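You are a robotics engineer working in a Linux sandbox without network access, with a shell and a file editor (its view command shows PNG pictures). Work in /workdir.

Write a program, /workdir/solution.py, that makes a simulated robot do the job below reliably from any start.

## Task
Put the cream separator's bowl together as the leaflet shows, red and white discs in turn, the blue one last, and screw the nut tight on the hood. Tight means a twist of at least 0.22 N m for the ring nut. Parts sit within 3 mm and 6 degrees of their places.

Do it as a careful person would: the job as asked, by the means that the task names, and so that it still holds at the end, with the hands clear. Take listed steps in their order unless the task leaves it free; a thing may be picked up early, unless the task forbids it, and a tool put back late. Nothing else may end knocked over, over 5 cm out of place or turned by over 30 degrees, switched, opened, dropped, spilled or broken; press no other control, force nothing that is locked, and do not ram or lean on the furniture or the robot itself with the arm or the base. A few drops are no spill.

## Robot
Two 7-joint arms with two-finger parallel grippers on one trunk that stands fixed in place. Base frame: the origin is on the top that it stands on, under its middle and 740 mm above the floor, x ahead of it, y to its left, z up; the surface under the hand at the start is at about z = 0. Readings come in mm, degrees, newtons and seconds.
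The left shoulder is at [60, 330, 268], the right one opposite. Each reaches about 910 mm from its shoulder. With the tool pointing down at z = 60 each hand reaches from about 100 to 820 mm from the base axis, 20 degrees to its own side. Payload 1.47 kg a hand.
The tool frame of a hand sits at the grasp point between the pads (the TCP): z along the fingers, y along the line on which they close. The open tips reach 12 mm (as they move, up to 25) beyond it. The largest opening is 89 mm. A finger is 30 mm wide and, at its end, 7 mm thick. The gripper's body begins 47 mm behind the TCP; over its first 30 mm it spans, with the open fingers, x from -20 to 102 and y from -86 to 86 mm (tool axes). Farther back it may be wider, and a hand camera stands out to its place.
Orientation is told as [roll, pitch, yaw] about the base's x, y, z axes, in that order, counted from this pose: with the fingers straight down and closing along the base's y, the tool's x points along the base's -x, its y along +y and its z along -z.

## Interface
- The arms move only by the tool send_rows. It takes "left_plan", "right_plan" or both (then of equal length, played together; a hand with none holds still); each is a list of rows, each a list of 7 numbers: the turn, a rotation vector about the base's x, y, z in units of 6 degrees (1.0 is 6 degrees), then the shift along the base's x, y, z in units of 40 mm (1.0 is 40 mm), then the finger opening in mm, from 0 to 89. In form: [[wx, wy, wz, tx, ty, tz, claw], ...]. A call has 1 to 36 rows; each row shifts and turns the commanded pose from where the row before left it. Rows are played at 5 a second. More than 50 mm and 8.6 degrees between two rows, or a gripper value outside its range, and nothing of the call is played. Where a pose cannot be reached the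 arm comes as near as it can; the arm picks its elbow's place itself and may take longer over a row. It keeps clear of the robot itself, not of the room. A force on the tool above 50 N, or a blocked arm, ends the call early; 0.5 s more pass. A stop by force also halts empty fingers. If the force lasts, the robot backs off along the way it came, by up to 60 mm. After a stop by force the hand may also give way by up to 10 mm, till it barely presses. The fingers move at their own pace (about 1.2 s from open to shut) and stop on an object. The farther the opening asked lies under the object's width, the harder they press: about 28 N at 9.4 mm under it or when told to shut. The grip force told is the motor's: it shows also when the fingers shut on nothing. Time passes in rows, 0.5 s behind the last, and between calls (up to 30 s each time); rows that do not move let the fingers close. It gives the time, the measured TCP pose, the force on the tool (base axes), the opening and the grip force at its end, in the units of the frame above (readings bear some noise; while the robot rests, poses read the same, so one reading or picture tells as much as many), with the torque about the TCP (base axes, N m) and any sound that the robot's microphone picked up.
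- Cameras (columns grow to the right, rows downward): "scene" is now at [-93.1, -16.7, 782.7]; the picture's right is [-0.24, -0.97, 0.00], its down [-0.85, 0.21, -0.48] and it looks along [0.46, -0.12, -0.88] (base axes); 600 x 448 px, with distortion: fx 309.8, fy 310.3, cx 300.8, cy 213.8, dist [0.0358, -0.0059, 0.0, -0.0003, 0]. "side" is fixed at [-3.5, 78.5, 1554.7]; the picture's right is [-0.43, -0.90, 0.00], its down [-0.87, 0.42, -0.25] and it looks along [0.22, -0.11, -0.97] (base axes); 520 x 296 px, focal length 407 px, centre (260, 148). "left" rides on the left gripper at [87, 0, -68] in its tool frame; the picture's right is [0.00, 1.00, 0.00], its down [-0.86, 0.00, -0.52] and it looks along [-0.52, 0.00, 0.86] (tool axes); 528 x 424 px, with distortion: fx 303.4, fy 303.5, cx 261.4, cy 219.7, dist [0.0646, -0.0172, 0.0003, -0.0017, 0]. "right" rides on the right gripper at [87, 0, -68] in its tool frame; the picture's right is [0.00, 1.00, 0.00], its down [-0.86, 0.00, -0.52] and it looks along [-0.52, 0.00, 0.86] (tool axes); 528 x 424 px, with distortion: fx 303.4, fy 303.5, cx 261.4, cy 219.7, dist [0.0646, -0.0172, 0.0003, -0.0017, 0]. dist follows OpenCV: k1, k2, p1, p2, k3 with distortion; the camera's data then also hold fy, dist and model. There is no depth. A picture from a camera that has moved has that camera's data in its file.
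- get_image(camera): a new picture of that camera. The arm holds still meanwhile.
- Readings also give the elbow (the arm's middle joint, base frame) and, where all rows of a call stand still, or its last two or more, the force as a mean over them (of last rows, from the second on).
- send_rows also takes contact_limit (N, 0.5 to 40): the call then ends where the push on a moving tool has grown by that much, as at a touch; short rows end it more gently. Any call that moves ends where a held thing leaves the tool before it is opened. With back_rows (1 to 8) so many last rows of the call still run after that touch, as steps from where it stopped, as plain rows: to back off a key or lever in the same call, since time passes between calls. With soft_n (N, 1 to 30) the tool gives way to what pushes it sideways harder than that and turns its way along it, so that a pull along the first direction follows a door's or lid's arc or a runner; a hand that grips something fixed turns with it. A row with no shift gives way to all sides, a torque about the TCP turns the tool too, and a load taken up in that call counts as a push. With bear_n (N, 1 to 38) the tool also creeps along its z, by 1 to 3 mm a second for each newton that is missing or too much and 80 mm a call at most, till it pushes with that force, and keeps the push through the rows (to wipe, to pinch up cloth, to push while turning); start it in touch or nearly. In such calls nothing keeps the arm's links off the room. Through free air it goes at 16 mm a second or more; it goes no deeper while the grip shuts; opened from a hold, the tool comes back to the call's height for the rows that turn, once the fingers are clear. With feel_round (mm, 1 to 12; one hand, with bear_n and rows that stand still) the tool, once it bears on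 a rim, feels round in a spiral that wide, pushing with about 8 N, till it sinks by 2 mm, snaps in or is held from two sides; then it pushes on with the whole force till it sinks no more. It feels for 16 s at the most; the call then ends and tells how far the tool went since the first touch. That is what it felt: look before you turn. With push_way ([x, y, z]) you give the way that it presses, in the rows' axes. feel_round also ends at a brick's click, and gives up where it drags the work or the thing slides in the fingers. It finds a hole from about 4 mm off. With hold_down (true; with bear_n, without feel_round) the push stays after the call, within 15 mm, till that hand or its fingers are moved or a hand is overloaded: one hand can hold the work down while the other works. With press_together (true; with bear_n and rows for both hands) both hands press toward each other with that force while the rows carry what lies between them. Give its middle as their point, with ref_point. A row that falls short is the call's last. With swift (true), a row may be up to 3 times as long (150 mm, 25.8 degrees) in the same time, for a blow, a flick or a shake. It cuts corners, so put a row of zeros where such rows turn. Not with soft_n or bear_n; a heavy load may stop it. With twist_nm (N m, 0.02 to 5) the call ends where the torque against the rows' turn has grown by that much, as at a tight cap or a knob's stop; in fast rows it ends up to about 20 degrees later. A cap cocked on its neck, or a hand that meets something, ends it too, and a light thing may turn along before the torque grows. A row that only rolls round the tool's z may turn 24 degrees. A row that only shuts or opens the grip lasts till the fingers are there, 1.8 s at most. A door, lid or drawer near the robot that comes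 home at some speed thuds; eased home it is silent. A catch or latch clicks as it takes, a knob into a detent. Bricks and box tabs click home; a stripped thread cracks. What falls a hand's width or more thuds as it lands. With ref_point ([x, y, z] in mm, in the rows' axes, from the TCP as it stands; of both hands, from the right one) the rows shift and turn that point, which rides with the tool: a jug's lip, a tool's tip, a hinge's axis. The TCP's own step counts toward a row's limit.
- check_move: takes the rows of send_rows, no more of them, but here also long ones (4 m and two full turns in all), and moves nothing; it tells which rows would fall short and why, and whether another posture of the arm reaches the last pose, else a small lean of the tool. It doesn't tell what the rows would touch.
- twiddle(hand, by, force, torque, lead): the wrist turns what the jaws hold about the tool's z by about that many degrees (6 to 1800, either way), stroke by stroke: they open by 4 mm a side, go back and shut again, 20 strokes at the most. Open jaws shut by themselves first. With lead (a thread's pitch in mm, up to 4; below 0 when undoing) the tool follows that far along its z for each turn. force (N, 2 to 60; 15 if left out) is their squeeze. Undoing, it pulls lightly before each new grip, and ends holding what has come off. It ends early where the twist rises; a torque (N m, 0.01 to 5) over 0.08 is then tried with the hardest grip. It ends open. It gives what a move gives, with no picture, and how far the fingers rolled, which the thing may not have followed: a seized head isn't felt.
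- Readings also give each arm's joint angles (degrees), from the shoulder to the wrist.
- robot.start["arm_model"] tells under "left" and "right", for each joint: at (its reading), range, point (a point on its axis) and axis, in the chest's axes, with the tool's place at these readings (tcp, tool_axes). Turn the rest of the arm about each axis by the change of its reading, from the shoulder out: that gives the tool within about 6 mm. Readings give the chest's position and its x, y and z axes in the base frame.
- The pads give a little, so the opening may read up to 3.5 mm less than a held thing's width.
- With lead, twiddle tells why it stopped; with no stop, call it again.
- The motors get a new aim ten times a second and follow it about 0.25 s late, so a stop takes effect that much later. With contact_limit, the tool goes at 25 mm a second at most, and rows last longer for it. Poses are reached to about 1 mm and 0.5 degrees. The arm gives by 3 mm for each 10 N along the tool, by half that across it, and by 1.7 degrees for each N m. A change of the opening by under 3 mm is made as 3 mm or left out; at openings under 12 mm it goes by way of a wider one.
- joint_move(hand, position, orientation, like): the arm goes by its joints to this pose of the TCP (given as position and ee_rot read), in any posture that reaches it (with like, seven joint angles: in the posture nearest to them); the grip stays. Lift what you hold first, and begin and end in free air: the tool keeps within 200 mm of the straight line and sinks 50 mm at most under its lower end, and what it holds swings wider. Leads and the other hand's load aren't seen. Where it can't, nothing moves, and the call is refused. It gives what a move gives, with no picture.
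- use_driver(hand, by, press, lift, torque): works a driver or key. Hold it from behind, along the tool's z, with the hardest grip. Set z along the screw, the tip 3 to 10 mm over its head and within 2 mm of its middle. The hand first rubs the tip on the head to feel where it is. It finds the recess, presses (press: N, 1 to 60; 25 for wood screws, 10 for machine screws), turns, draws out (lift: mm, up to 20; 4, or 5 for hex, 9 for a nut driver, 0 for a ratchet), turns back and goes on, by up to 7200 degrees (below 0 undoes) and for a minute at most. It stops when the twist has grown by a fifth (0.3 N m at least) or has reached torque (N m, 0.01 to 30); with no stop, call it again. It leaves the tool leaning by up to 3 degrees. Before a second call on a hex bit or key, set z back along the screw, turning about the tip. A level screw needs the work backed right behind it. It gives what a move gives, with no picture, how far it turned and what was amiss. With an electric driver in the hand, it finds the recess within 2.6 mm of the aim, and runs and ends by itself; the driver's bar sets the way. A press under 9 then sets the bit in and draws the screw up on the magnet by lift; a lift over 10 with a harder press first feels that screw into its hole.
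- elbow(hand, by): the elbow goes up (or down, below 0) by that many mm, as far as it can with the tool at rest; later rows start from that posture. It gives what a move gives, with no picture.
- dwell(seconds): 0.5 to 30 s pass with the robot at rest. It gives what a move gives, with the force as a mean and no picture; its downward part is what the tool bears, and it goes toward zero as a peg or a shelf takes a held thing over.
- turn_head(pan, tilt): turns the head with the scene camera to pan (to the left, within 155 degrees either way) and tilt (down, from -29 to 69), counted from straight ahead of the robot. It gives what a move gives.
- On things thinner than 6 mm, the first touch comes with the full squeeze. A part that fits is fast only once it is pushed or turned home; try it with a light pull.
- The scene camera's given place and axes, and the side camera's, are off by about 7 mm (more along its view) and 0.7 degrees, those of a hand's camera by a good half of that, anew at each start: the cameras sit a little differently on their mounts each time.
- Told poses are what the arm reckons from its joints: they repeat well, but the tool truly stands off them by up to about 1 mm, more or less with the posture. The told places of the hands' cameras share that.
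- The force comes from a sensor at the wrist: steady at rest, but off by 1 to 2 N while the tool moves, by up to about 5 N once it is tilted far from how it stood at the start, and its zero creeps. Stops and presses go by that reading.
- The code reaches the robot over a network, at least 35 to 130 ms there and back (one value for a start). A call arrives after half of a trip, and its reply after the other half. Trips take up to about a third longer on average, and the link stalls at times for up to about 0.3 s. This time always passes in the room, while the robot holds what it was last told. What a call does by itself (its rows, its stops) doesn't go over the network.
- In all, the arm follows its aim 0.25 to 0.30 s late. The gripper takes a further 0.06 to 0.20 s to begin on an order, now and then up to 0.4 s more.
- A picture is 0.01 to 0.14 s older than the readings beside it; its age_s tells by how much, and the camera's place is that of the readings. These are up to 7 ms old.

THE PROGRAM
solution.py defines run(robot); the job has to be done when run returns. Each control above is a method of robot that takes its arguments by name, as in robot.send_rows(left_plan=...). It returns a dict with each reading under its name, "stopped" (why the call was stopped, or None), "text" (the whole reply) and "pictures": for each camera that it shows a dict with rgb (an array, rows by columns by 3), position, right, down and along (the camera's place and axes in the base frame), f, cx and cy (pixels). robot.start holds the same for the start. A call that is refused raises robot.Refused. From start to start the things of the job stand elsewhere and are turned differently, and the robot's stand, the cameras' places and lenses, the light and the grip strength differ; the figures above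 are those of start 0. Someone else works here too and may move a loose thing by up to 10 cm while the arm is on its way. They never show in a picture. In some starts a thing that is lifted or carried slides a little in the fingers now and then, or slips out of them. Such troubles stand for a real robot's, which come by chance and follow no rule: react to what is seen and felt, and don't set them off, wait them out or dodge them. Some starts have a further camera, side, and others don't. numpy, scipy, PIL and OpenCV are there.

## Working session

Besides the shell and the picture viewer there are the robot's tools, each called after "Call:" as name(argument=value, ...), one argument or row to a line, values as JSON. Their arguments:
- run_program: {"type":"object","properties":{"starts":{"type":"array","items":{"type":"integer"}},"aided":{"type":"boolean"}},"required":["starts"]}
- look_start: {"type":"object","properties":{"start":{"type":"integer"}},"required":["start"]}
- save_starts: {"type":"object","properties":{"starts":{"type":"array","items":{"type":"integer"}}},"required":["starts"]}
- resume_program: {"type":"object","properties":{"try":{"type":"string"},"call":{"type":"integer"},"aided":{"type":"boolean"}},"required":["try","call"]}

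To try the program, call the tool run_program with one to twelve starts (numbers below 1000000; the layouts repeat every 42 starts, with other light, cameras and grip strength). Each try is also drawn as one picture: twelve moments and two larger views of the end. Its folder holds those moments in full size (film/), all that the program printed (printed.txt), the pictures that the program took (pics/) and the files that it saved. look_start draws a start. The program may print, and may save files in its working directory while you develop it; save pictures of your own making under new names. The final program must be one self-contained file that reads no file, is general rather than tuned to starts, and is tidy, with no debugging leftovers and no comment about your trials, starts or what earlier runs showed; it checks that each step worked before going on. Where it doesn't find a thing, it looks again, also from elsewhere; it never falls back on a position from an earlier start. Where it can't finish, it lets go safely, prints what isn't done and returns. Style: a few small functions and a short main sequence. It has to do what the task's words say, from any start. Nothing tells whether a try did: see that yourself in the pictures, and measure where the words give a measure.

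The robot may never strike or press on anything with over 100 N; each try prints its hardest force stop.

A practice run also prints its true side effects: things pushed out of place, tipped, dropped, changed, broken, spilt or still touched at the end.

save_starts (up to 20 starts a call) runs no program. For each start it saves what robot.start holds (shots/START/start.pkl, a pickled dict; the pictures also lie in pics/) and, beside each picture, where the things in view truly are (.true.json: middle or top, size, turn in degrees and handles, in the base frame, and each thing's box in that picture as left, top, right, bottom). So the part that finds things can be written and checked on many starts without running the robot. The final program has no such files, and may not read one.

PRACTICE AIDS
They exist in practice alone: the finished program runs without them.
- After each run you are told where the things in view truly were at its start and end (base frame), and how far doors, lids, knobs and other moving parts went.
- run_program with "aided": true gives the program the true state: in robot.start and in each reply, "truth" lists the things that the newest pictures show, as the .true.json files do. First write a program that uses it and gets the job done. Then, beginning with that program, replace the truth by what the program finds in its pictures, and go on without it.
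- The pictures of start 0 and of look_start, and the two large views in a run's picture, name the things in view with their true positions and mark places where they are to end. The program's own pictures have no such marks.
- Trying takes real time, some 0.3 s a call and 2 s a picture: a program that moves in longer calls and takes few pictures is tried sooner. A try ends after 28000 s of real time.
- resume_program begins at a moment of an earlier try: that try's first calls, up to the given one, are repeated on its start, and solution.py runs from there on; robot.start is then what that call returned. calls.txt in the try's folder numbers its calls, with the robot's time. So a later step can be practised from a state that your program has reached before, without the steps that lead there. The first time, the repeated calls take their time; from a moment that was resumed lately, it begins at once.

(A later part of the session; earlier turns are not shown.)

```bash
cd /workdir/dev && cat src/d_job.py; cat mk.sh; cat sm
```

```text
# ---------------------------------------------------------------- planning a grip

def holds(part):
    """The ways to hold a part.

    The ring is taken by its wall, aslant, so that the hand passes the spindle. A fallen disc is taken
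    across its rim. Other fallen parts can be stood up at a pitch under 90; at more they can only be moved.
    """
    kind = part.kind
    if part.tilt < 60:
        for pitch, aside in grid([45], [-42.8, 42.8]) if kind is RING else grid([0, 15, -15, 27, -27], [0]):
            tip = np.array([-11 * np.sign(pitch), aside, FINGER_TIP])
            yield Load(kind, tip - kind.grip * UP @ tool_axes(pitch, 0), pitch, kind.width)
    elif kind in DISCS:
        for pitch in (125, -125, 153, -153, 165, -165, 180):
            yield Load(kind, 5 * UP - 1.3 * UP @ tool_axes(pitch, 0), pitch, 73)
    else:
        height, depth = {CARRIER: (58, 19), HOOD: (108, 12), NUT: (19, 14)}[kind]
        for pitch in (45, -45, -27, 63, 80, 100, 125):
            yield Load(kind, depth * UP - height * UP @ tool_axes(pitch, 0), pitch, kind.width)


def pose_for(load, part, yaw):
    """The pose, near that yaw, in which the hand has this hold on the part."""
    if part.tilt % 180:
        yaw += wrapped(2 * (part.lean - yaw)) / 2
    pitch = wrapped(load.pitch + np.copysign(part.tilt, heading(yaw - part.lean)[0]))
    return np.r_[part.place - tool_axes(pitch, yaw) @ load.foot, pitch, yaw]


def raised(pose, by):
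    return pose + [0, 0, by, 0, 0]


def backed(pose, by=45):
    """The pose drawn back along the tool, till the fingers are clear of the part."""
    along = tool_axes(*pose[3:])[:, 2]
    return pose - np.r_[by * along / max(-along[2], 0.7), 0, 0]


def lookout(pose):
    return raised(backed(pose), max(LOOK_HEIGHT - backed(pose)[2], 0))


def stance(arm, load, part):
    """The clearest pose with this hold on the part, as a mark for it and the pose."""
    outward = bearing(part.place - arm.shoulder)
    twists = (part.lean - outward + np.array([0, 180])) % 360 if part.tilt % 180 else np.arange(30, 331, 10)
    poses = [pose_for(load, part, outward + twist) for twist in twists]
    lift = max(CARRY_HEIGHT - part.place[2], 0)
    ways = np.array([np.linspace([p, backed(p)], [raised(p, lift), lookout(p)], 4) for p in poses])
    room = arm.room(ways.reshape(-1, 5), part.place).reshape(len(poses), -1).min(1)
    marks = np.minimum(room, ROOMY) * (1 + room.clip(0, 80) / 1000 - abs(twists - 180) / 1000)
    return marks.max(), poses[marks.argmax()]


def can_put_on(arm, load):
    steepest = {RING: 45, NUT: 0}.get(load.kind, 27)
    return abs(load.pitch) <= steepest and stance(arm, load, Part(load.kind, arm.spindle + 33 * UP))[0] > 8


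def hemmed_in(table, part):
    """Whether a part that can be taken now would be hard to get at beside the finished bowl."""
    def ease():
        return max(stance(arm, load, part)[0] for arm in table.arms for load in holds(part))

    table.built.append(Part(HOOD, table.built[0].place + dict(STEPS)[HOOD] * UP))
    later = ease()
    table.built.pop()
    return later < 10 and ease() > max(later + 4, 0)


def plan_grip(table, part):
    """Picks the arm, the hold and the yaw for a part, with an eye on putting it in."""
    options = []
    for arm in table.arms:
        for load in holds(part):
            mark, pose = stance(arm, load, part)
            if mark > -10:      # the spheres are this much wider than the arm
                mark -= 60 * (mark < 0) + 40 * (abs(load.pitch) > 90) + 12 * (not can_put_on(arm, load))
                mark -= 0.3 * abs(pose[3]) + 0.01 * length(part.place - arm.shoulder)
                options.append((mark - 4 * table.misses.count((arm, load.pitch)), arm, load, pose[4]))
    print('plan', show(part), [(round(o[0]), o[1].hand, int(o[2].pitch), round(o[3])) for o in sorted(options, key=lambda o: -o[0])[:3]])
    return max(options, key=lambda option: option[0], default=[None] * 4)[1:]


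# ---------------------------------------------------------------- handling

def holding(arm):
    return bool(arm.load) and abs(arm.read("grip_width") - arm.load.width) < 5


def look_closely(arm, part):
    """The part as the hand's camera finds it now, or None if it isn't there like that."""
    arm.table.forget(part)
    arm.table.note(arm.view(), part)
    return best(p for p in arm.table.parts
                if p.kind is part.kind and length(p.place - part.place) < 20 and axis(p) @ axis(part) > 0.94)


def grip(arm, load, part, yaw):
    """Closes the fingers on the part, if a last look finds it still there; tells whether they hold it."""
    arm.opening = min(load.width + (9 if part.kind is RING else 18), 89)
    if arm.slide(backed(pose_for(load, part, yaw)), contact_limit=4):
        return False
    seen = measure([arm.view()], part, (3, 3, 2, 2, 2) if part.place[2] else (3, 3))
    print('last look', show(seen))
    if seen.evidence < -1.5:
        arm.table.forget(part)
        return False
    arm.slide(pose_for(load, seen, yaw), contact_limit=4)
    arm.set_fingers(max(load.width - 14, 0))
    place, axes = arm.frame()
    arm.load = load._replace(foot=np.where([1, 0, 1], (seen.place - place) @ axes, load.foot))
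    arm.table.forget(part)
    return holding(arm)


def release(arm):
    if arm.load:
        arm.set_fingers(min(arm.load.width + (7 if arm.load.kind is RING else 16), 89))
        arm.load = None


def let_go(arm):
    """Opens the fingers, takes the hand up and looks at what is under it."""
    release(arm)
    pose = arm.pose()
    arm.slide(raised(pose, max(LOOK_HEIGHT + 20 - pose[2], 0)))
    arm.set_fingers(89)
    return arm.view()


def lift(arm):
    """Raises the load to the carrying height, gently at first; tells whether it came along."""
    place, axes = arm.frame()
    goal = raised(arm.pose(), max(CARRY_HEIGHT - (place + axes @ arm.load.foot)[2], 20))
    return not (arm.slide(raised(arm.pose(), 8), contact_limit=10) or arm.slide(goal, step=20)) and holding(arm)


def pick(table, part):
    """Tries to take the part; returns the arm that has it, or None."""
    arm, load, yaw = plan_grip(table, part)
    if not arm:
        table.forget(part)
        return None
    arm.opening = 89
    arrived = arm.travel(lookout(pose_for(load, part, yaw)))
    if arrived and not arm.at_spindle(part):
        part = look_closely(arm, part)
        print('seen', show(part))
    if arrived and part and grip(arm, load, part, yaw) and lift(arm):
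        return arm
    table.misses.append((arm, load.pitch))
    if part:
        table.note(let_go(arm))
    return None


def hand_over(giver):
    """Passes a disc that is held across its rim to the other hand, which takes it by the neck."""
    taker, kind = giver.other(), giver.load.kind
    load = next(holds(Part(kind, None)))
    offers = [Part(kind, row[:3], abs(giver.load.pitch) / 2, -giver.side * row[3])
              for row in grid([260, 320, 380, 440], [-150, -75, 0, 75, 150], [200, 330], [60, 90, 120])]
    part = max(offers, key=lambda p: min(stance(giver, giver.load, p)[0], stance(taker, load, p)[0]))
    given, taken = stance(giver, giver.load, part)[1], stance(taker, load, part)[1]
    print('offer', show(part), stance(giver, giver.load, part), stance(taker, load, part))
    giver.travel(giver.polar(280, -15, 260, 0, 180 - 45 * giver.side))
    giver.travel(given)
    taker.opening = 89
    passed = taker.reach(backed(taken, 80)) and holding(giver) and grip(taker, load, part, taken[4])
    keeper, leaver = (taker, giver) if passed else (giver, taker)
    release(leaver)
    leaver.slide(backed(leaver.pose(), 80))
    return keeper


def free_spots(arm):
    """Free spots on the table, where the arm nearer to the spindle can take a part from straight above."""
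    taker, spots = arm.table.nearer_arm(), arm.spindle + square(300, 40)
    marks = np.minimum(arm.table.gap(spots), 90) - 0.05 * length(spots - arm.spindle)
    marks -= np.maximum(abs(length((spots - taker.shoulder)[:, :2]) - 430) - 150, 0)
    return spots[np.argsort(-marks)[:25]]


def set_down(arm):
    """Puts the load on a free spot, upright if the hold allows it."""
    load = arm.load
    tilt = load.kind.tilts[-1] if abs(load.pitch) > 90 else 0
    parts = [lying(load.kind, spot, tilt, bearing(spot - arm.shoulder) + 120 * arm.side) for spot in free_spots(arm)]
    part = max(parts, key=lambda p: min(stance(arm, load, p)[0], 20))
    goal = stance(arm, load, part)[1]
    print('set down', goal, stance(arm, load, part)[0])
    arm.travel(raised(goal, CARRY_HEIGHT))
    if holding(arm):
        arm.slide(raised(arm.pose(), goal[2] - 6 - arm.pose()[2]), contact_limit=3)
        arm.table.parts.append(part._replace(evidence=2))
    arm.table.note(let_go(arm))


def turn_over(arm):
    """Stands the nut on a free spot and turns it over there, in two quarter turns."""
    def pose(site, pitch, height, aside=0):
        spot, yaw = site
        return np.r_[spot + height * UP - tool_axes(pitch, yaw) @ [aside, 0, 22], pitch, yaw]

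    sites = [(spot, bearing(spot - arm.shoulder) + twist) for spot in free_spots(arm) for twist in (90, 120, 240, 270)]
    site = max(sites, key=lambda s: arm.room(np.array([pose(s, pitch, 60) for pitch in (-45, 0, 45)])).min())
    if not arm.travel(pose(site, 0, CARRY_HEIGHT)):
        set_down(arm)
        return
    arm.slide(pose(site, 0, 3), contact_limit=3)
    for aside, before, after in ((-10, 8, 18), (10, 18, 8)):
        if holding(arm):
            arm.set_fingers(NUT.width + 7)
            arm.slide(pose(site, 45, before + 8, aside), contact_limit=4)
            arm.slide(pose(site, 45, before, aside), contact_limit=4)
            arm.set_fingers(NUT.width - 14)
            arm.slide(pose(site, 45, 30, aside))
            arm.slide(pose(site, -45, 30, aside))
            arm.slide(pose(site, -45, after - 4, aside), contact_limit=3)
    arm.table.parts.append(Part(NUT, site[0], evidence=2))
    arm.table.note(let_go(arm))


# ---------------------------------------------------------------- the job

def look_around(arm, place):
    """Pictures of the spindle from all sides."""
    away, views = place - arm.shoulder, []
    for twist, z in ((60, 200), (180, 200), (300, 200), (240, 270), (120, 270)):
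        arm.travel(arm.polar(min(length(away[:2]), 640), arm.side * bearing(away), z, 0, twist))
        views.append(arm.view())
    return views


def calibrate(arm, place):
    """Learns from the base how the hand's camera sits and where this arm finds the spindle."""
    views = look_around(arm, place)
    seen = np.array([next(likely_places(view, BASE, place + square(60, 3)), place) for view in views[:3]])
    bias = np.mean([(seen.mean(0) - p) @ view.tool[1] for p, view in zip(seen, views)], 0)
    guess = np.r_[bias, 0, 0, 0, seen.mean(0)[:2]]

    def pose(x, view):
        view.mount((guess + x)[:6])
        return np.r_[(guess + x)[6:], 0], np.eye(3)

    x, share, _ = fit(BASE, views, pose, (5, 5, 5, 0.5, 0.5, 0.5, 5, 5), (8, 6, 4, 3, 2, 2))
    print('cal', guess + x, share)
    if share < 0.7:
        raise Stuck("the spindle can't be measured")
    arm.camera_error, arm.spindle = (guess + x)[:6], np.r_[(guess + x)[6:], 0]


def centre(arm, goal):
    """The goal, corrected for how far the load has slid along the pads."""
    place, axes = arm.frame()
    expected = Part(arm.load.kind, place + axes @ arm.load.foot)
    off = match([arm.view()], expected, np.linspace(-10, 10, 41)[:, None] * heading(goal[4])).place - expected.place
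    print('in hand', off)
    return goal - np.r_[off, 0, 0] if expected.kind is RING or length(off) > 2.5 else goal


def lower(arm, goal):
    """Lowers the load over the spindle; where it catches, tries again in a spiral. Returns how far it stays short."""
    tries = 0
    while tries < 18 and holding(arm) and arm.pose()[2] > goal[2] + 4:
        aim, height = goal + np.r_[0.85 * np.sqrt(tries) * heading(137.5 * tries), 0, 0], arm.pose()[2]
        arm.slide(raised(aim, height + 1 - goal[2]), contact_limit=6)
        arm.slide(raised(aim, -7 if arm.load.kind is NUT else -2), contact_limit=4)
        goal, tries = (aim, 0) if arm.pose()[2] < height - 2 else (goal, tries + 1)
    return arm.pose()[2] - goal[2]


def screw_down(arm):
    """Runs the nut down its five turns of thread; tells whether it came tight, and not too early."""
    top, arm.opening = arm.pose(), NUT.width + 16
    for turned in range(500, 3500, 500):
        arm.state = arm.robot.twiddle(hand=arm.hand, by=500, torque=0.35, lead=2)
        if "torque" in (arm.state["stopped"] or ""):
            return turned > 1500
        arm.slide(np.r_[raised(top, -min(turned / 180, 9))[:4], arm.pose()[4]])
    return False


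def on_spindle(arm, seated):
    """The part as it sits or hangs on the spindle, seen from all sides, or None."""
    views = look_around(arm, arm.spindle)
    if seated.kind is RING:     # its outline is much like the base's, so its colour decides
        askew = [Part(RING, seated.place + 6 * UP + off * heading(lean), min(1.6 * off, 20), lean)
                 for off, lean in grid(range(4, 22, 2), range(0, 360, 10))]
        part = best(ring._replace(evidence=colouring(views, ring) - 0.55) for ring in [seated, *askew])
    else:
        higher = [match(views, seated._replace(place=seated.place + rise * UP), grid(*[range(-6, 7, 2)] * 3))
                  for rise in np.arange(6, 150 - seated.place[2], 12)]
        part = best(measure(views, guess, (3, 3, 3, 6, 6)) for guess in (seated, best(higher)))
    print('on spindle', show(part))
    return part if part.evidence > 0 else None


def nudge(table, off):
    """Pushes a ring that hangs off the middle toward its seat, with shut fingers.

    It is pushed at its low side; where that hangs beside the flange, the high side is stroked down instead.
    """
    hooked, options = length(off) > 11, []
    out, path = (-unit(off), ((27, 53), (38, 36))) if hooked else (unit(off), ((76, 23), (53, 23)))
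    for arm in table.arms:
        tips = [arm.spindle + radius * out + z * UP for radius, z in ((path[0][0], 170), *path, (76, 60))]
        for yaw in bearing(arm.spindle - arm.shoulder) + np.arange(30, 331, 10):
            if 0 < heading(yaw) @ out < (0.6 if hooked else 1):
                way = np.array([np.r_[tip - tool_axes(45, yaw) @ [-11, 0, FINGER_TIP], 45, yaw] for tip in tips])
                options.append((arm.room(way, arm.spindle).min(), arm, way))
    room, arm, way = max(options, key=lambda option: option[0])
    print('nudge', room, arm.hand, hooked, way[2])
    arm.opening = 0
    if room > 0 and arm.travel(way[0]):
        for pose in way[1:]:
            arm.slide(pose, contact_limit=10)
        let_go(arm)


def inspect(arm, seated, felt):
    """Lets go and tells whether the part is in its place; one that isn't is noted where it is."""
    view = let_go(arm)
    print('rests', felt, show(measure([view], seated, (1, 1, 2, 1, 1))))
    if felt and seated.kind is not RING and measure([view], seated, (1, 1, 2, 1, 1)).evidence > 0.5:
        return True
    arm.table.note(view)
    for _ in range(8):
        part = on_spindle(arm, seated)
        if not part:
            return felt
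        if part.place[2] < seated.place[2] + 3 and part.tilt < 12 and (felt or part.kind is not NUT):
            return True
        if part.kind is not RING:
            arm.table.parts.append(part._replace(evidence=np.inf, tilt=0 if part.kind is NUT else part.tilt))
            return False
        nudge(arm.table, (part.place - seated.place) * [1, 1, 0])
    raise Stuck("the sealing ring hangs beside its seat")


def put_on(arm, seat):
    """Carries the load to the spindle and lets it down; tells whether it is then in its place."""
    kind, felt = arm.load.kind, False
    lowest = {RING: 33, NUT: 141}.get(kind, max(seat, 55) if kind in DISCS else seat)
    goal = stance(arm, arm.load, Part(kind, arm.spindle + lowest * UP))[1]
    arrived = arm.travel(raised(goal, CARRY_HEIGHT - lowest))
    if holding(arm):
        short = lower(arm, centre(arm, goal)) if arrived else np.inf
        caught, upside_down = short > 15, short < -4    # a nut that is upside down passes the thread
        if (caught or upside_down) and holding(arm) and lift(arm):
            (set_down if caught else turn_over)(arm)
            return False
        felt = short < 4 and holding(arm) and (kind is not NUT or screw_down(arm))
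    return inspect(arm, Part(kind, arm.spindle + seat * UP), felt)


def try_step(table, kind, seat):
    """Tries once to get a part of this kind onto its seat; tells whether it is there."""
    part, nearer = table.find(kind), table.nearer_arm()
    arm = pick(table, part)
    if not arm:
        return nearer.at_spindle(part) and inspect(nearer, Part(kind, nearer.spindle + seat * UP), False)
    if not part.tilt and can_put_on(arm, arm.load):
        return put_on(arm, seat)
    set_down(hand_over(arm) if kind in DISCS and abs(arm.load.pitch) > 90 else arm)
    return False


def make_room(table):
    """Moves the parts that the bowl would hem in to free spots, while they can still be taken."""
    for part in [p for p in table.parts if p.kind is not table.steps[0][0] and hemmed_in(table, p)]:
        arm = pick(table, part)
        if arm:
            set_down(arm)


def do_step(table, kind, seat):
    """Puts a part in; what slips, topples or catches is taken up again."""
    make_room(table)
    if not any(try_step(table, kind, seat) for _ in range(14)):
        raise Stuck(f"the {kind.name} doesn't go on")
    table.built.append(Part(kind, table.built[0].place + seat * UP))
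    table.steps, table.misses = table.steps[1:], []


def get_ready(table):
    """Finds the bounds, the spindle and the parts."""
    table.find_bounds()
    table.glance()
    base = table.find(BASE)
    for arm in table.arms[::-1]:
        calibrate(arm, base.place)
    table.parts, table.built = [], [Part(BASE, table.nearer_arm().spindle)]
    table.survey()


def clear_hands(table):
    """Puts down what is still held and folds the arms away."""
    for arm in table.arms:
        if holding(arm) and lift(arm):
            set_down(arm)
        elif arm.load:
            let_go(arm)
    if table.leaflet:
        for arm in table.arms:
            arm.park()


def run(robot):
    table = Table(robot)
    try:
        get_ready(table)
        for kind, seat in STEPS:
            do_step(table, kind, seat)
    except (Stuck, robot.Refused) as why:
        print(f"Not done: {why}. Still to go on: {', '.join(kind.name for kind, _ in table.steps)}.")
    with suppress(robot.Refused):
        clear_hands(table)
#!/bin/bash
cd /workdir/dev
cat src/a_head.py src/b_see.py src/c_room.py src/d_job.py > sol.py
if [ "$1" = final ]; then grep -v "^ *print('" sol.py > ../solution.py; else cat sol.py $@ shim.py > ../solution.py; fi
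python3 -m py_compile ../solution.py && wc -l sol.py
#!/bin/bash
# sm RUN... : short summary of the unusual events
for r in "$@"; do echo "== $r: $(grep -c '^plan' ../runs/$r/log.txt) plans, $(grep -c 'unflip t' ../runs/$r/log.txt) unflips, lowers $(awk '/^in hand/{if(n)printf "%d ",n/2; n=0} /lower>slide/{n++} END{printf "%d",n/2}' ../runs/$r/log.txt), torque $(grep -c 'rose to the torque' ../runs/$r/log.txt)/$(grep -c 'screw_down t' ../runs/$r/log.txt)"
W=500 ./lg $r 'Not done|thud|left the tool|seen None|last look.*(-inf|ev -[1-9])|^rests False|^offer|^set down|reach.*short by|blocked|leant|force on|plan.*(tilt|\[\]$)|grip>slide.*STOP|lift>slide.*STOP|Traceback|turn_over>let_go>view' | sed -E 's/ F \[[^]]*\]//; s/ J \[[^]]*\] E \[[^]]*\]//; s/(left|right) hand out of reach, approached as far as the arm can: //' | grep -v 'grip>slide.* 4[45][.0-9]* .*STOP' | head -${N:-8} | cut -c1-${W:-170}; done
```

Call:
run_program(
  starts=[32,38,4,5,14,15,23,37,1265,2109,2118,80],
)

```text
start 32: the program ran to its end; ended at 1088 s after 512 calls; force stops 0; side effects: none; picture: runs/042_start32/film.png
truly, at the start (base frame, mm): sealing ring middle [26.0, -161.0, 4.0], turned -160.0 degrees; disc carrier middle [350.0, -152.0, 42.0], turned 73.0 degrees; ribbed disc middle [251.0, -9.0, 13.0], turned -81.0 degrees; smooth disc middle [358.0, -515.0, 13.0], turned -162.0 degrees; ribbed disc middle [577.0, -507.0, 13.0], turned -138.0 degrees; smooth disc middle [160.0, -153.0, 13.0], turned 94.0 degrees; ribbed disc middle [172.0, 129.0, 13.0], turned 159.0 degrees; smooth disc middle [134.0, -586.0, 13.0], turned -4.0 degrees; cream disc middle [564.0, 112.0, 18.0], turned -61.0 degrees; bowl hood middle [237.0, -460.0, 52.0], turned 107.0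 degrees; ring nut middle [484.0, -456.0, 8.0], turned 115.0 degrees; separator leaflet middle [555.0, -187.0, 133.0], turned -89.0 degrees
truly, at the end (base frame, mm): sealing ring middle [280.0, -250.0, 24.0], turned -78.0 degrees; disc carrier middle [280.0, -250.0, 76.0], turned 59.0 degrees; ribbed disc middle [280.0, -250.0, 55.0], turned -170.0 degrees; smooth disc middle [281.0, -249.0, 79.0], turned -96.0 degrees; ribbed disc middle [280.0, -249.0, 87.0], turned -79.0 degrees; smooth disc middle [280.0, -250.0, 63.0], turned 55.0 degrees; ribbed disc middle [280.0, -250.0, 71.0], turned -150.0 degrees; smooth disc middle [280.0, -250.0, 95.0], turned 75.0 degrees; cream disc middle [279.0, -250.0, 107.0], turned -83.0 degrees; bowl hood middle [280.0, -249.0, 80.0], turned 162.0 degrees; ring nut middle [280.0, -250.0, 140.0], turned 119.0 degrees

start 38: the program ran to its end; ended at 780 s after 344 calls; force stops 0; side effects: none; picture: runs/042_start38/film.png
truly, at the start (base frame, mm): sealing ring middle [409.0, -294.0, 4.0], turned -111.0 degrees; disc carrier middle [120.0, -121.0, 42.0], turned -72.0 degrees; ribbed disc middle [217.0, -17.0, 13.0], turned -3.0 degrees; smooth disc middle [201.0, -703.0, 13.0], turned -96.0 degrees; ribbed disc middle [414.0, -426.0, 13.0], turned -70.0 degrees; smooth disc middle [235.0, -117.0, 13.0], turned -174.0 degrees; ribbed disc middle [173.0, 172.0, 13.0], turned -28.0 degrees; smooth disc middle [327.0, -687.0, 13.0], turned 62.0 degrees; cream disc middle [370.0, -67.0, 18.0], turned -13.0 degrees; bowl hood middle [280.0, -421.0, 52.0], turned -14.0 degrees; ring nut middle [178.0, -314.0, 8.0], turned 175.0 degrees; separator leaflet middle [587.0, -175.0, 133.0], turned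 -91.0 degrees
truly, at the end (base frame, mm): sealing ring middle [281.0, -250.0, 24.0], turned -103.0 degrees; disc carrier middle [280.0, -251.0, 76.0], turned -65.0 degrees; ribbed disc middle [280.0, -251.0, 71.0], turned -47.0 degrees; smooth disc middle [280.0, -250.0, 95.0], turned -7.0 degrees; ribbed disc middle [280.0, -250.0, 55.0], turned -37.0 degrees; smooth disc middle [279.0, -251.0, 63.0], turned 156.0 degrees; ribbed disc middle [280.0, -250.0, 87.0], turned 17.0 degrees; smooth disc middle [280.0, -251.0, 79.0], turned 134.0 degrees; cream disc middle [280.0, -251.0, 107.0], turned -34.0 degrees; bowl hood middle [280.0, -251.0, 80.0], turned 28.0 degrees; ring nut middle [280.0, -250.0, 140.0], turned 109.0 degrees

start 4: the program ran to its end; ended at 859 s after 372 calls; force stops 0; side effects: none; picture: runs/042_start4/film.png
truly, at the start (base frame, mm): sealing ring middle [140.0, -230.0, 4.0], turned 27.0 degrees; disc carrier middle [428.0, -79.0, 42.0], turned -167.0 degrees; ribbed disc middle [198.0, -19.0, 13.0], turned 136.0 degrees; smooth disc middle [449.0, -356.0, 13.0], turned -48.0 degrees; ribbed disc middle [695.0, -243.0, 13.0], turned 13.0 degrees; smooth disc middle [102.0, -76.0, 13.0], turned -41.0 degrees; ribbed disc middle [56.0, 106.0, 13.0], turned -61.0 degrees; smooth disc middle [781.0, -446.0, 13.0], turned -116.0 degrees; cream disc middle [247.0, 172.0, 18.0], turned 0.0 degrees; bowl hood middle [551.0, -208.0, 52.0], turned 25.0 degrees; ring nut middle [372.0, -316.0, 8.0], turned 68.0 degrees; separator leaflet middle [571.0, 43.0, 133.0], turned -49.0 degrees
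truly, at the end (base frame, mm): sealing ring middle [374.0, -191.0, 24.0], turned -15.0 degrees; disc carrier middle [375.0, -191.0, 76.0], turned -177.0 degrees; ribbed disc middle [375.0, -191.0, 55.0], turned 98.0 degrees; smooth disc middle [375.0, -190.0, 79.0], turned -20.0 degrees; ribbed disc middle [375.0, -191.0, 87.0], turned 60.0 degrees; smooth disc middle [375.0, -191.0, 63.0], turned 1.0 degrees; ribbed disc middle [374.0, -191.0, 71.0], turned -31.0 degrees; smooth disc middle [375.0, -190.0, 95.0], turned -83.0 degrees; cream disc middle [375.0, -191.0, 107.0], turned -76.0 degrees; bowl hood middle [375.0, -191.0, 80.0], turned 36.0 degrees; ring nut middle [375.0, -191.0, 140.0], turned 60.0 degrees

start 5: the program ran to its end; ended at 760 s after 333 calls; force stops 0; side effects: none; picture: runs/042_start5/film.png
truly, at the start (base frame, mm): sealing ring middle [233.0, 78.0, 4.0], turned -106.0 degrees; disc carrier middle [467.0, -78.0, 42.0], turned -17.0 degrees; ribbed disc middle [196.0, -48.0, 13.0], turned 4.0 degrees; smooth disc middle [220.0, -457.0, 13.0], turned -87.0 degrees; ribbed disc middle [281.0, -287.0, 13.0], turned 2.0 degrees; smooth disc middle [385.0, 44.0, 13.0], turned 162.0 degrees; ribbed disc middle [347.0, 252.0, 13.0], turned -85.0 degrees; smooth disc middle [381.0, -435.0, 13.0], turned -77.0 degrees; cream disc middle [476.0, 280.0, 18.0], turned -10.0 degrees; bowl hood middle [547.0, -352.0, 52.0], turned -129.0 degrees; ring nut middle [416.0, -186.0, 8.0], turned -32.0 degrees; separator leaflet middle [645.0, -46.0, 133.0], turned -85.0 degrees
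truly, at the end (base frame, mm): sealing ring middle [330.0, -100.0, 24.0], turned -145.0 degrees; disc carrier middle [330.0, -100.0, 76.0], turned -8.0 degrees; ribbed disc middle [331.0, -101.0, 71.0], turned -17.0 degrees; smooth disc middle [330.0, -99.0, 95.0], turned -7.0 degrees; ribbed disc middle [330.0, -100.0, 55.0], turned 13.0 degrees; smooth disc middle [330.0, -100.0, 63.0], turned 146.0 degrees; ribbed disc middle [330.0, -100.0, 87.0], turned -129.0 degrees; smooth disc middle [331.0, -100.0, 79.0], turned -19.0 degrees; cream disc middle [330.0, -100.0, 107.0], turned -60.0 degrees; bowl hood middle [329.0, -100.0, 80.0], turned -87.0 degrees; ring nut middle [330.0, -100.0, 140.0], turned -85.0 degrees

start 14: the program ran to its end; ended at 706 s after 317 calls; force stops 0; side effects: none; picture: runs/042_start14/film.png
truly, at the start (base frame, mm): sealing ring middle [279.0, -296.0, 4.0], turned 24.0 degrees; disc carrier middle [470.0, -141.0, 42.0], turned -101.0 degrees; ribbed disc middle [201.0, 128.0, 13.0], turned 1.0 degrees; smooth disc middle [429.0, -312.0, 13.0], turned 130.0 degrees; ribbed disc middle [445.0, -510.0, 13.0], turned -66.0 degrees; smooth disc middle [284.0, -121.0, 13.0], turned 38.0 degrees; ribbed disc middle [7.0, 157.0, 13.0], turned -37.0 degrees; smooth disc middle [745.0, -439.0, 13.0], turned -27.0 degrees; cream disc middle [106.0, -92.0, 18.0], turned -170.0 degrees; bowl hood middle [571.0, -345.0, 52.0], turned -66.0 degrees; ring nut middle [352.0, -35.0, 8.0], turned 131.0 degrees; separator leaflet middle [579.0, 17.0, 133.0], turned -51.0 degrees
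truly, at the end (base frame, mm): sealing ring middle [374.0, -190.0, 24.0], turned 46.0 degrees; disc carrier middle [375.0, -190.0, 76.0], turned -102.0 degrees; ribbed disc middle [375.0, -191.0, 71.0], turned -48.0 degrees; smooth disc middle [375.0, -190.0, 63.0], turned 132.0 degrees; ribbed disc middle [375.0, -191.0, 55.0], turned -14.0 degrees; smooth disc middle [376.0, -191.0, 79.0], turned 59.0 degrees; ribbed disc middle [375.0, -191.0, 87.0], turned 111.0 degrees; smooth disc middle [375.0, -191.0, 95.0], turned 7.0 degrees; cream disc middle [375.0, -190.0, 107.0], turned -146.0 degrees; bowl hood middle [375.0, -190.0, 80.0], turned -40.0 degrees; ring nut middle [375.0, -191.0, 140.0], turned 14.0 degrees

start 15: the program ran to its end; ended at 775 s after 349 calls; force stops 0; side effects: none; picture: runs/042_start15/film.png
truly, at the start (base frame, mm): sealing ring middle [175.0, -277.0, 4.0], turned -178.0 degrees; disc carrier middle [438.0, -210.0, 42.0], turned 132.0 degrees; ribbed disc middle [310.0, 23.0, 13.0], turned -149.0 degrees; smooth disc middle [219.0, -479.0, 13.0], turned 84.0 degrees; ribbed disc middle [411.0, -410.0, 13.0], turned -100.0 degrees; smooth disc middle [447.0, 75.0, 13.0], turned 38.0 degrees; ribbed disc middle [451.0, -79.0, 13.0], turned 159.0 degrees; smooth disc middle [512.0, -606.0, 13.0], turned 162.0 degrees; cream disc middle [202.0, -77.0, 18.0], turned 175.0 degrees; bowl hood middle [351.0, -522.0, 52.0], turned -7.0 degrees; ring nut middle [422.0, -316.0, 8.0], turned 68.0 degrees
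truly, at the end (base frame, mm): sealing ring middle [329.0, -200.0, 24.0], turned 50.0 degrees; disc carrier middle [330.0, -200.0, 76.0], turned 136.0 degrees; ribbed disc middle [330.0, -200.0, 71.0], turned -160.0 degrees; smooth disc middle [330.0, -200.0, 95.0], turned -126.0 degrees; ribbed disc middle [329.0, -200.0, 87.0], turned -101.0 degrees; smooth disc middle [329.0, -200.0, 63.0], turned 10.0 degrees; ribbed disc middle [329.0, -200.0, 55.0], turned 160.0 degrees; smooth disc middle [329.0, -199.0, 79.0], turned -142.0 degrees; cream disc middle [329.0, -200.0, 107.0], turned 140.0 degrees; bowl hood middle [329.0, -201.0, 80.0], turned 51.0 degrees; ring nut middle [330.0, -200.0, 140.0], turned 44.0 degrees

start 23: the program ran to its end; ended at 825 s after 382 calls; force stops 0; side effects: none; picture: runs/042_start23/film.png
truly, at the start (base frame, mm): sealing ring middle [261.0, -261.0, 4.0], turned -85.0 degrees; disc carrier middle [302.0, -57.0, 42.0], turned 52.0 degrees; ribbed disc middle [68.0, -154.0, 13.0], turned -48.0 degrees; smooth disc middle [386.0, -499.0, 13.0], turned -137.0 degrees; ribbed disc middle [749.0, -334.0, 13.0], turned 128.0 degrees; smooth disc middle [477.0, -115.0, 13.0], turned -160.0 degrees; ribbed disc middle [91.0, 102.0, 13.0], turned -151.0 degrees; smooth disc middle [553.0, -567.0, 13.0], turned -156.0 degrees; cream disc middle [377.0, 149.0, 18.0], turned -7.0 degrees; bowl hood middle [559.0, -193.0, 52.0], turned -131.0 degrees; ring nut middle [473.0, -267.0, 8.0], turned 24.0 degrees
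truly, at the end (base frame, mm): sealing ring middle [374.0, -191.0, 24.0], turned 8.0 degrees; disc carrier middle [375.0, -191.0, 76.0], turned 27.0 degrees; ribbed disc middle [375.0, -191.0, 71.0], turned -42.0 degrees; smooth disc middle [376.0, -190.0, 79.0], turned -86.0 degrees; ribbed disc middle [376.0, -190.0, 87.0], turned 133.0 degrees; smooth disc middle [375.0, -191.0, 63.0], turned 76.0 degrees; ribbed disc middle [375.0, -191.0, 55.0], turned 85.0 degrees; smooth disc middle [376.0, -191.0, 95.0], turned -106.0 degrees; cream disc middle [375.0, -191.0, 107.0], turned -76.0 degrees; bowl hood middle [374.0, -191.0, 80.0], turned -123.0 degrees; ring nut middle [375.0, -191.0, 140.0], turned -40.0 degrees

start 37: the program ran to its end; ended at 717 s after 311 calls; force stops 0; side effects: none; picture: runs/042_start37/film.png
truly, at the start (base frame, mm): sealing ring middle [179.0, 261.0, 4.0], turned 15.0 degrees; disc carrier middle [240.0, 123.0, 42.0], turned -48.0 degrees; ribbed disc middle [314.0, 291.0, 13.0], turned 66.0 degrees; smooth disc middle [277.0, -256.0, 13.0], turned 99.0 degrees; ribbed disc middle [439.0, -197.0, 13.0], turned 11.0 degrees; smooth disc middle [492.0, 264.0, 13.0], turned -82.0 degrees; ribbed disc middle [265.0, 422.0, 13.0], turned -154.0 degrees; smooth disc middle [371.0, -465.0, 13.0], turned 159.0 degrees; cream disc middle [626.0, 291.0, 18.0], turned -148.0 degrees; bowl hood middle [405.0, 126.0, 52.0], turned -18.0 degrees; ring nut middle [505.0, -454.0, 8.0], turned 152.0 degrees; separator leaflet middle [648.0, -38.0, 133.0], turned -92.0 degrees
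truly, at the end (base frame, mm): sealing ring middle [330.0, 0.0, 24.0], turned -28.0 degrees; disc carrier middle [331.0, 0.0, 76.0], turned -82.0 degrees; ribbed disc middle [330.0, 0.0, 55.0], turned 20.0 degrees; smooth disc middle [331.0, 0.0, 63.0], turned 118.0 degrees; ribbed disc middle [331.0, 0.0, 87.0], turned 42.0 degrees; smooth disc middle [330.0, 0.0, 95.0], turned -124.0 degrees; ribbed disc middle [330.0, 0.0, 71.0], turned 130.0 degrees; smooth disc middle [331.0, 0.0, 79.0], turned -127.0 degrees; cream disc middle [330.0, -1.0, 107.0], turned -165.0 degrees; bowl hood middle [330.0, 0.0, 80.0], turned -38.0 degrees; ring nut middle [330.0, 0.0, 140.0], turned 115.0 degrees

start 1265: the program ran to its end; ended at 961 s after 468 calls; force stops 0; side effects: none; picture: runs/042_start1265/film.png
truly, at the start (base frame, mm): sealing ring middle [233.0, 78.0, 4.0], turned -106.0 degrees; disc carrier middle [467.0, -78.0, 42.0], turned -17.0 degrees; ribbed disc middle [195.0, -48.0, 13.0], turned 4.0 degrees; smooth disc middle [219.0, -457.0, 13.0], turned -87.0 degrees; ribbed disc middle [281.0, -287.0, 13.0], turned 2.0 degrees; smooth disc middle [385.0, 44.0, 13.0], turned 162.0 degrees; ribbed disc middle [347.0, 252.0, 13.0], turned -85.0 degrees; smooth disc middle [381.0, -436.0, 13.0], turned -77.0 degrees; cream disc middle [476.0, 280.0, 18.0], turned -10.0 degrees; bowl hood middle [547.0, -352.0, 52.0], turned -129.0 degrees; ring nut middle [416.0, -187.0, 8.0], turned -32.0 degrees
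truly, at the end (base frame, mm): sealing ring middle [330.0, -100.0, 24.0], turned -161.0 degrees; disc carrier middle [330.0, -101.0, 76.0], turned -7.0 degrees; ribbed disc middle [330.0, -101.0, 71.0], turned -20.0 degrees; smooth disc middle [330.0, -101.0, 79.0], turned -5.0 degrees; ribbed disc middle [329.0, -100.0, 55.0], turned 14.0 degrees; smooth disc middle [330.0, -100.0, 63.0], turned 148.0 degrees; ribbed disc middle [329.0, -101.0, 87.0], turned -126.0 degrees; smooth disc middle [330.0, -101.0, 95.0], turned -31.0 degrees; cream disc middle [330.0, -100.0, 107.0], turned -61.0 degrees; bowl hood middle [330.0, -99.0, 80.0], turned -95.0 degrees; ring nut middle [330.0, -100.0, 140.0], turned -71.0 degrees

start 2109: the program ran to its end; ended at 1261 s after 588 calls; force stops 0; side effects: none; picture: runs/042_start2109/film.png
truly, at the start (base frame, mm): sealing ring middle [239.0, 158.0, 4.0], turned -145.0 degrees; disc carrier middle [377.0, -48.0, 42.0], turned 81.0 degrees; ribbed disc middle [365.0, 105.0, 13.0], turned 74.0 degrees; smooth disc middle [225.0, -470.0, 13.0], turned -134.0 degrees; ribbed disc middle [452.0, -255.0, 13.0], turned -175.0 degrees; smooth disc middle [113.0, -82.0, 13.0], turned -138.0 degrees; ribbed disc middle [492.0, 222.0, 13.0], turned -63.0 degrees; smooth disc middle [501.0, -649.0, 13.0], turned -9.0 degrees; cream disc middle [527.0, 61.0, 18.0], turned -8.0 degrees; bowl hood middle [419.0, -391.0, 52.0], turned 32.0 degrees; ring nut middle [227.0, -253.0, 8.0], turned 13.0 degrees; separator leaflet middle [633.0, -221.0, 133.0], turned -93.0 degrees
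truly, at the end (base frame, mm): sealing ring middle [330.0, -199.0, 24.0], turned 63.0 degrees; disc carrier middle [330.0, -200.0, 76.0], turned 37.0 degrees; ribbed disc middle [331.0, -200.0, 87.0], turned 87.0 degrees; smooth disc middle [330.0, -200.0, 79.0], turned -68.0 degrees; ribbed disc middle [330.0, -199.0, 55.0], turned 178.0 degrees; smooth disc middle [330.0, -199.0, 63.0], turned -118.0 degrees; ribbed disc middle [330.0, -200.0, 71.0], turned -112.0 degrees; smooth disc middle [330.0, -199.0, 95.0], turned 53.0 degrees; cream disc middle [330.0, -200.0, 107.0], turned -92.0 degrees; bowl hood middle [330.0, -200.0, 80.0], turned 68.0 degrees; ring nut middle [330.0, -200.0, 140.0], turned -44.0 degrees

start 2118: the program ran to its end; ended at 1226 s after 609 calls; force stops 0; side effects: none; picture: runs/042_start2118/film.png
truly, at the start (base frame, mm): sealing ring middle [130.0, 116.0, 4.0], turned -34.0 degrees; disc carrier middle [570.0, 502.0, 42.0], turned 107.0 degrees; ribbed disc middle [269.0, 352.0, 13.0], turned -114.0 degrees; smooth disc middle [194.0, -138.0, 13.0], turned -40.0 degrees; ribbed disc middle [412.0, -188.0, 13.0], turned 9.0 degrees; smooth disc middle [431.0, 24.0, 13.0], turned 146.0 degrees; ribbed disc middle [273.0, 493.0, 13.0], turned 108.0 degrees; smooth disc middle [194.0, -278.0, 13.0], turned 29.0 degrees; cream disc middle [418.0, 391.0, 18.0], turned -120.0 degrees; bowl hood middle [357.0, 230.0, 52.0], turned -85.0 degrees; ring nut middle [320.0, -98.0, 8.0], turned -28.0 degrees
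truly, at the end (base frame, mm): sealing ring middle [330.0, 100.0, 24.0], turned -78.0 degrees; disc carrier middle [330.0, 100.0, 76.0], turned 47.0 degrees; ribbed disc middle [331.0, 100.0, 55.0], turned -160.0 degrees; smooth disc middle [330.0, 101.0, 79.0], turned -57.0 degrees; ribbed disc middle [330.0, 100.0, 87.0], turned 48.0 degrees; smooth disc middle [331.0, 100.0, 63.0], turned 141.0 degrees; ribbed disc middle [331.0, 100.0, 71.0], turned 30.0 degrees; smooth disc middle [330.0, 101.0, 95.0], turned 42.0 degrees; cream disc middle [330.0, 100.0, 107.0], turned -171.0 degrees; bowl hood middle [330.0, 100.0, 80.0], turned -111.0 degrees; ring nut middle [330.0, 100.0, 140.0], turned -27.0 degrees

start 80: the program ran to its end; ended at 747 s after 336 calls; force stops 0; side effects: none; picture: runs/042_start80/film.png
truly, at the start (base frame, mm): sealing ring middle [409.0, -294.0, 4.0], turned -111.0 degrees; disc carrier middle [120.0, -121.0, 42.0], turned -72.0 degrees; ribbed disc middle [217.0, -17.0, 13.0], turned -3.0 degrees; smooth disc middle [201.0, -704.0, 13.0], turned -96.0 degrees; ribbed disc middle [413.0, -426.0, 13.0], turned -70.0 degrees; smooth disc middle [235.0, -117.0, 13.0], turned -174.0 degrees; ribbed disc middle [173.0, 172.0, 13.0], turned -28.0 degrees; smooth disc middle [327.0, -687.0, 13.0], turned 62.0 degrees; cream disc middle [370.0, -68.0, 18.0], turned -13.0 degrees; bowl hood middle [279.0, -422.0, 52.0], turned -14.0 degrees; ring nut middle [178.0, -314.0, 8.0], turned 175.0 degrees; separator leaflet middle [587.0, -176.0, 133.0], turned -91.0 degrees
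truly, at the end (base frame, mm): sealing ring middle [280.0, -250.0, 24.0], turned -89.0 degrees; disc carrier middle [279.0, -250.0, 76.0], turned -125.0 degrees; ribbed disc middle [279.0, -250.0, 71.0], turned -47.0 degrees; smooth disc middle [279.0, -249.0, 95.0], turned -20.0 degrees; ribbed disc middle [279.0, -250.0, 55.0], turned -22.0 degrees; smooth disc middle [280.0, -250.0, 63.0], turned 157.0 degrees; ribbed disc middle [280.0, -250.0, 87.0], turned 30.0 degrees; smooth disc middle [280.0, -250.0, 79.0], turned 136.0 degrees; cream disc middle [279.0, -250.0, 107.0], turned -34.0 degrees; bowl hood middle [280.0, -250.0, 80.0], turned 29.0 degrees; ring nut middle [280.0, -250.0, 140.0], turned 111.0 degrees
```

```bash
cd /workdir/dev && N=14 W=190 ./sm $(cd ../runs; ls -d 042_*)
```

```text
== 042_start1265: 13 plans, 0 unflips, lowers 1 1 1 1 1 1 1 1 1 26 1, torque 1/4
[218] pick>lift>slide t404 r [381. -436.1 147.5] [-0.1 0.3 161.8] w 17.5 STOP the held thing left the tool
[230] pick>lift>slide t424 r [376.7 -437.9 115.3] [0.1 -15.2 161.2] w 18.2 STOP the held thing left the tool
[247] put_on>lower>slide t458 r [333. -100.2 149.8] [0.3 -26.8 -140.] w 19.1 STOP the held thing left the tool
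rests False white disc [332. -100.7 64.] ev 2.8
rests False hood [330.8 -100.4 26.9] ev 3.0
== 042_start14: 11 plans, 0 unflips, lowers 1 1 1 1 1 1 1 1 1 1 1, torque 1/4
[226] travel>reach>follow t401 l [53.2 242.3 271.9] [0.1 -14.3 64.3] w 30.8 row 5 (row 5: the arm would meet the robot's body; short by 12.0 mm and 3.0 degrees)
== 042_start15: 11 plans, 0 unflips, lowers 1 1 1 1 1 2 1 1 1 4 1, torque 1/4
== 042_start2109: 20 plans, 0 unflips, lowers 1 19 1 1 1 1 1 1 1 1 1 1, torque 1/4
[85] pick>lift>slide t158 r [222.7 -252.4 196.1] [0.3 -15.1 175.] w 22.1 heard: thud | STOP the held thing left the tool
set down [227.9 -23.9 30.5 -15. 241.3] 31.474404620277056
[195] put_on>lift>slide t348 r [319.8 -203.2 255.3] [-0.3 0.1 -154.5] w 9.2 STOP the held thing left the tool
rests False disc carrier [331.2 -199.7 36.2] ev -4.3
plan disc carrier [290.4 -332.3 35.5] tilt 107 lean 72 ev 2.2 []
plan disc carrier [289.9 -329. 34.8] tilt 100 lean 70 ev 2.3 [(-124, 'right', 125, 250)]
set down [397.9 -108.9 37.9 19. 99.3] 21.69213918649815
plan disc carrier [390.7 -59.2 35.8] tilt 106 lean -81 ev 2.8 [(-21, 'right', 80, 99), (-21, 'left', 80, 99), (-38, 'left', 100, 99)]
set down [128.5 104.3 61.1 80. 373.4] 16.932037922656278
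[318] pick>lift>slide t608 l [110.5 99.2 205.6] [0. -0.1 172.3] w 8.5 STOP the held thing left the tool
[390] travel>reach>follow t750 l [374.4 -50.4 211.7] [-0.1 0. 129.6] w 17.7 heard: thud | STOP the held thing left the tool
rests False red disc [332.1 -199.4 55.2] ev -inf
[429] travel>reach>follow t819 r [349.5 -154.2 211.] [-0.3 0.2 -148.8] w 17.7 heard: thud | STOP the held thing left the tool
rests False red disc [331. -198.9 52.1] ev -inf
== 042_start2118: 18 plans, 0 unflips, lowers 1 1 1 1 1 1 1 1 1 1 1 1, torque 1/4
[292] travel>reach>follow t540 r [330.3 98.2 192.3] [-0.2 -0.2 -122.1] w 21.6 heard: thud | STOP the held thing left the tool
rests False ring nut [331. 103. 127.2] ev -inf
plan ring nut [289.3 -99.1 17.2] tilt 96 lean 130 ev 1.7 [(8, 'right', 80, 310), (-5, 'right', 63, 310), (-33, 'right', 100, 310)]
set down [243. -73.7 21. 80. 385.8] -8.005928140228873
[401] turn_over>let_go>view p086 []
[414] travel>reach>follow t758 r [343. 76.7 233.3] [-0.1 -0.1 -125.] w 22.0 heard: thud | STOP the held thing left the tool
rests False ring nut [333. 102.2 129.6] ev -inf
plan ring nut [219.2 -181.8 17.9] tilt 91 lean -70 ev 2.4 [(-20, 'right', -45, 290), (-21, 'right', 63, 110), (-52, 'right', 100, 110)]
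[469] pick>grip>slide t845 r [231.1 -208.8 25.7] [0. 51.3 -68.7] w 54.0 STOP CONTACT
set down [219.6 -6.7 28.4 -45. 392.7] -0.8424845541617397
[474] travel>reach>follow t856 r [227.1 -180.1 326.8] [-0.3 -13.5 -0.6] w 22.0 heard: thud | STOP the held thing left the tool
[511] pick>lift>slide t917 r [95. -176.2 137.6] [0.1 -26.8 -111.8] w 22.0 STOP the held thing left the tool
set down [231.2 -1.5 30.6 -27. 122.7] 26.484121491798263
== 042_start23: 11 plans, 0 unflips, lowers 1 1 1 1 1 1 1 1 1 1 1, torque 1/4
== 042_start32: 17 plans, 1 unflips, lowers 1 2 1 1 1 1 1 1 1 1 1, torque 1/4
[87] pick>lift>slide t153 r [46.5 -122.5 194.1] [0. 45. -14.3] w 0.0 heard: thud | STOP the held thing left the tool
[185] travel>reach>follow t335 r [290.1 -109.8 210.8] [-0.2 0.3 -135.9] w 17.6 heard: thud | STOP the held thing left the tool
rests False red disc [279.6 -248.8 38.1] ev -inf
last look white disc [358.9 -515.3 0.] ev -inf
[320] pick>lift>slide t587 r [133.8 -586.5 176.7] [0. 0.1 106.] w 18.1 STOP the held thing left the tool
plan white disc [42.3 -533. 25.2] tilt 180 lean 76 ev 1.3 [(-28, 'right', 165, 85), (-32, 'right', 153, 85), (-42, 'right', -165, 205)]
offer white disc [260. 0. 330.] tilt 82 lean 90 ev 0.0 (np.float64(30.578456554968476), array([260. , -3.9, 330.7, 82.5, 270.])) (np.float64(30.742957400467525), array([260. , 45.9, 336. , 8
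set down [260.1 -109.7 45.4 0. 134.5] 30.541139212968513
set down [261. -108.5 31. -27. 227.8] 31.205498219471565
== 042_start37: 11 plans, 0 unflips, lowers 1 1 1 1 1 1 1 1 1 1 1, torque 1/4
== 042_start38: 13 plans, 0 unflips, lowers 1 1 1 1 1 1 1 2 1 1 1, torque 1/4
set down [341.4 -551.3 31.3 -27. 141.8] 31.214634028632627
last look disc carrier [119.6 -121.1 0.] ev -inf
== 042_start4: 13 plans, 0 unflips, lowers 1 1 1 1 1 1 1 1 1 1 1, torque 1/5
[90] pick>grip>slide t166 r [221.2 -204.9 66.] [0. 61.7 -12.2] w 15.6 STOP CONTACT
plan sealing ring [140.1 -231.8 5.5] tilt 18 lean -8 ev 2.2 [(-91, 'right', 45, 352)]
[98] pick>grip>slide t183 r [160.3 -277.6 45.7] [0.3 45.1 -7.9] w 16.0 row 3 (row 3: the arm would meet the robot's body; short by 21.0 mm and 0.0 degrees)
[207] travel>reach>follow t392 l [76.5 111.1 353.9] [0.1 -26.7 -155.4] w 30.4 the left upper arm leant on something, up to 7 N
== 042_start5: 11 plans, 0 unflips, lowers 1 1 1 1 1 1 1 1 1 1 1, torque 1/4
== 042_start80: 12 plans, 0 unflips, lowers 1 1 1 1 1 1 1 1 1 1 1, torque 1/4
set down [460.4 -550.3 31. -27. 151.2] 31.205669775833915
```

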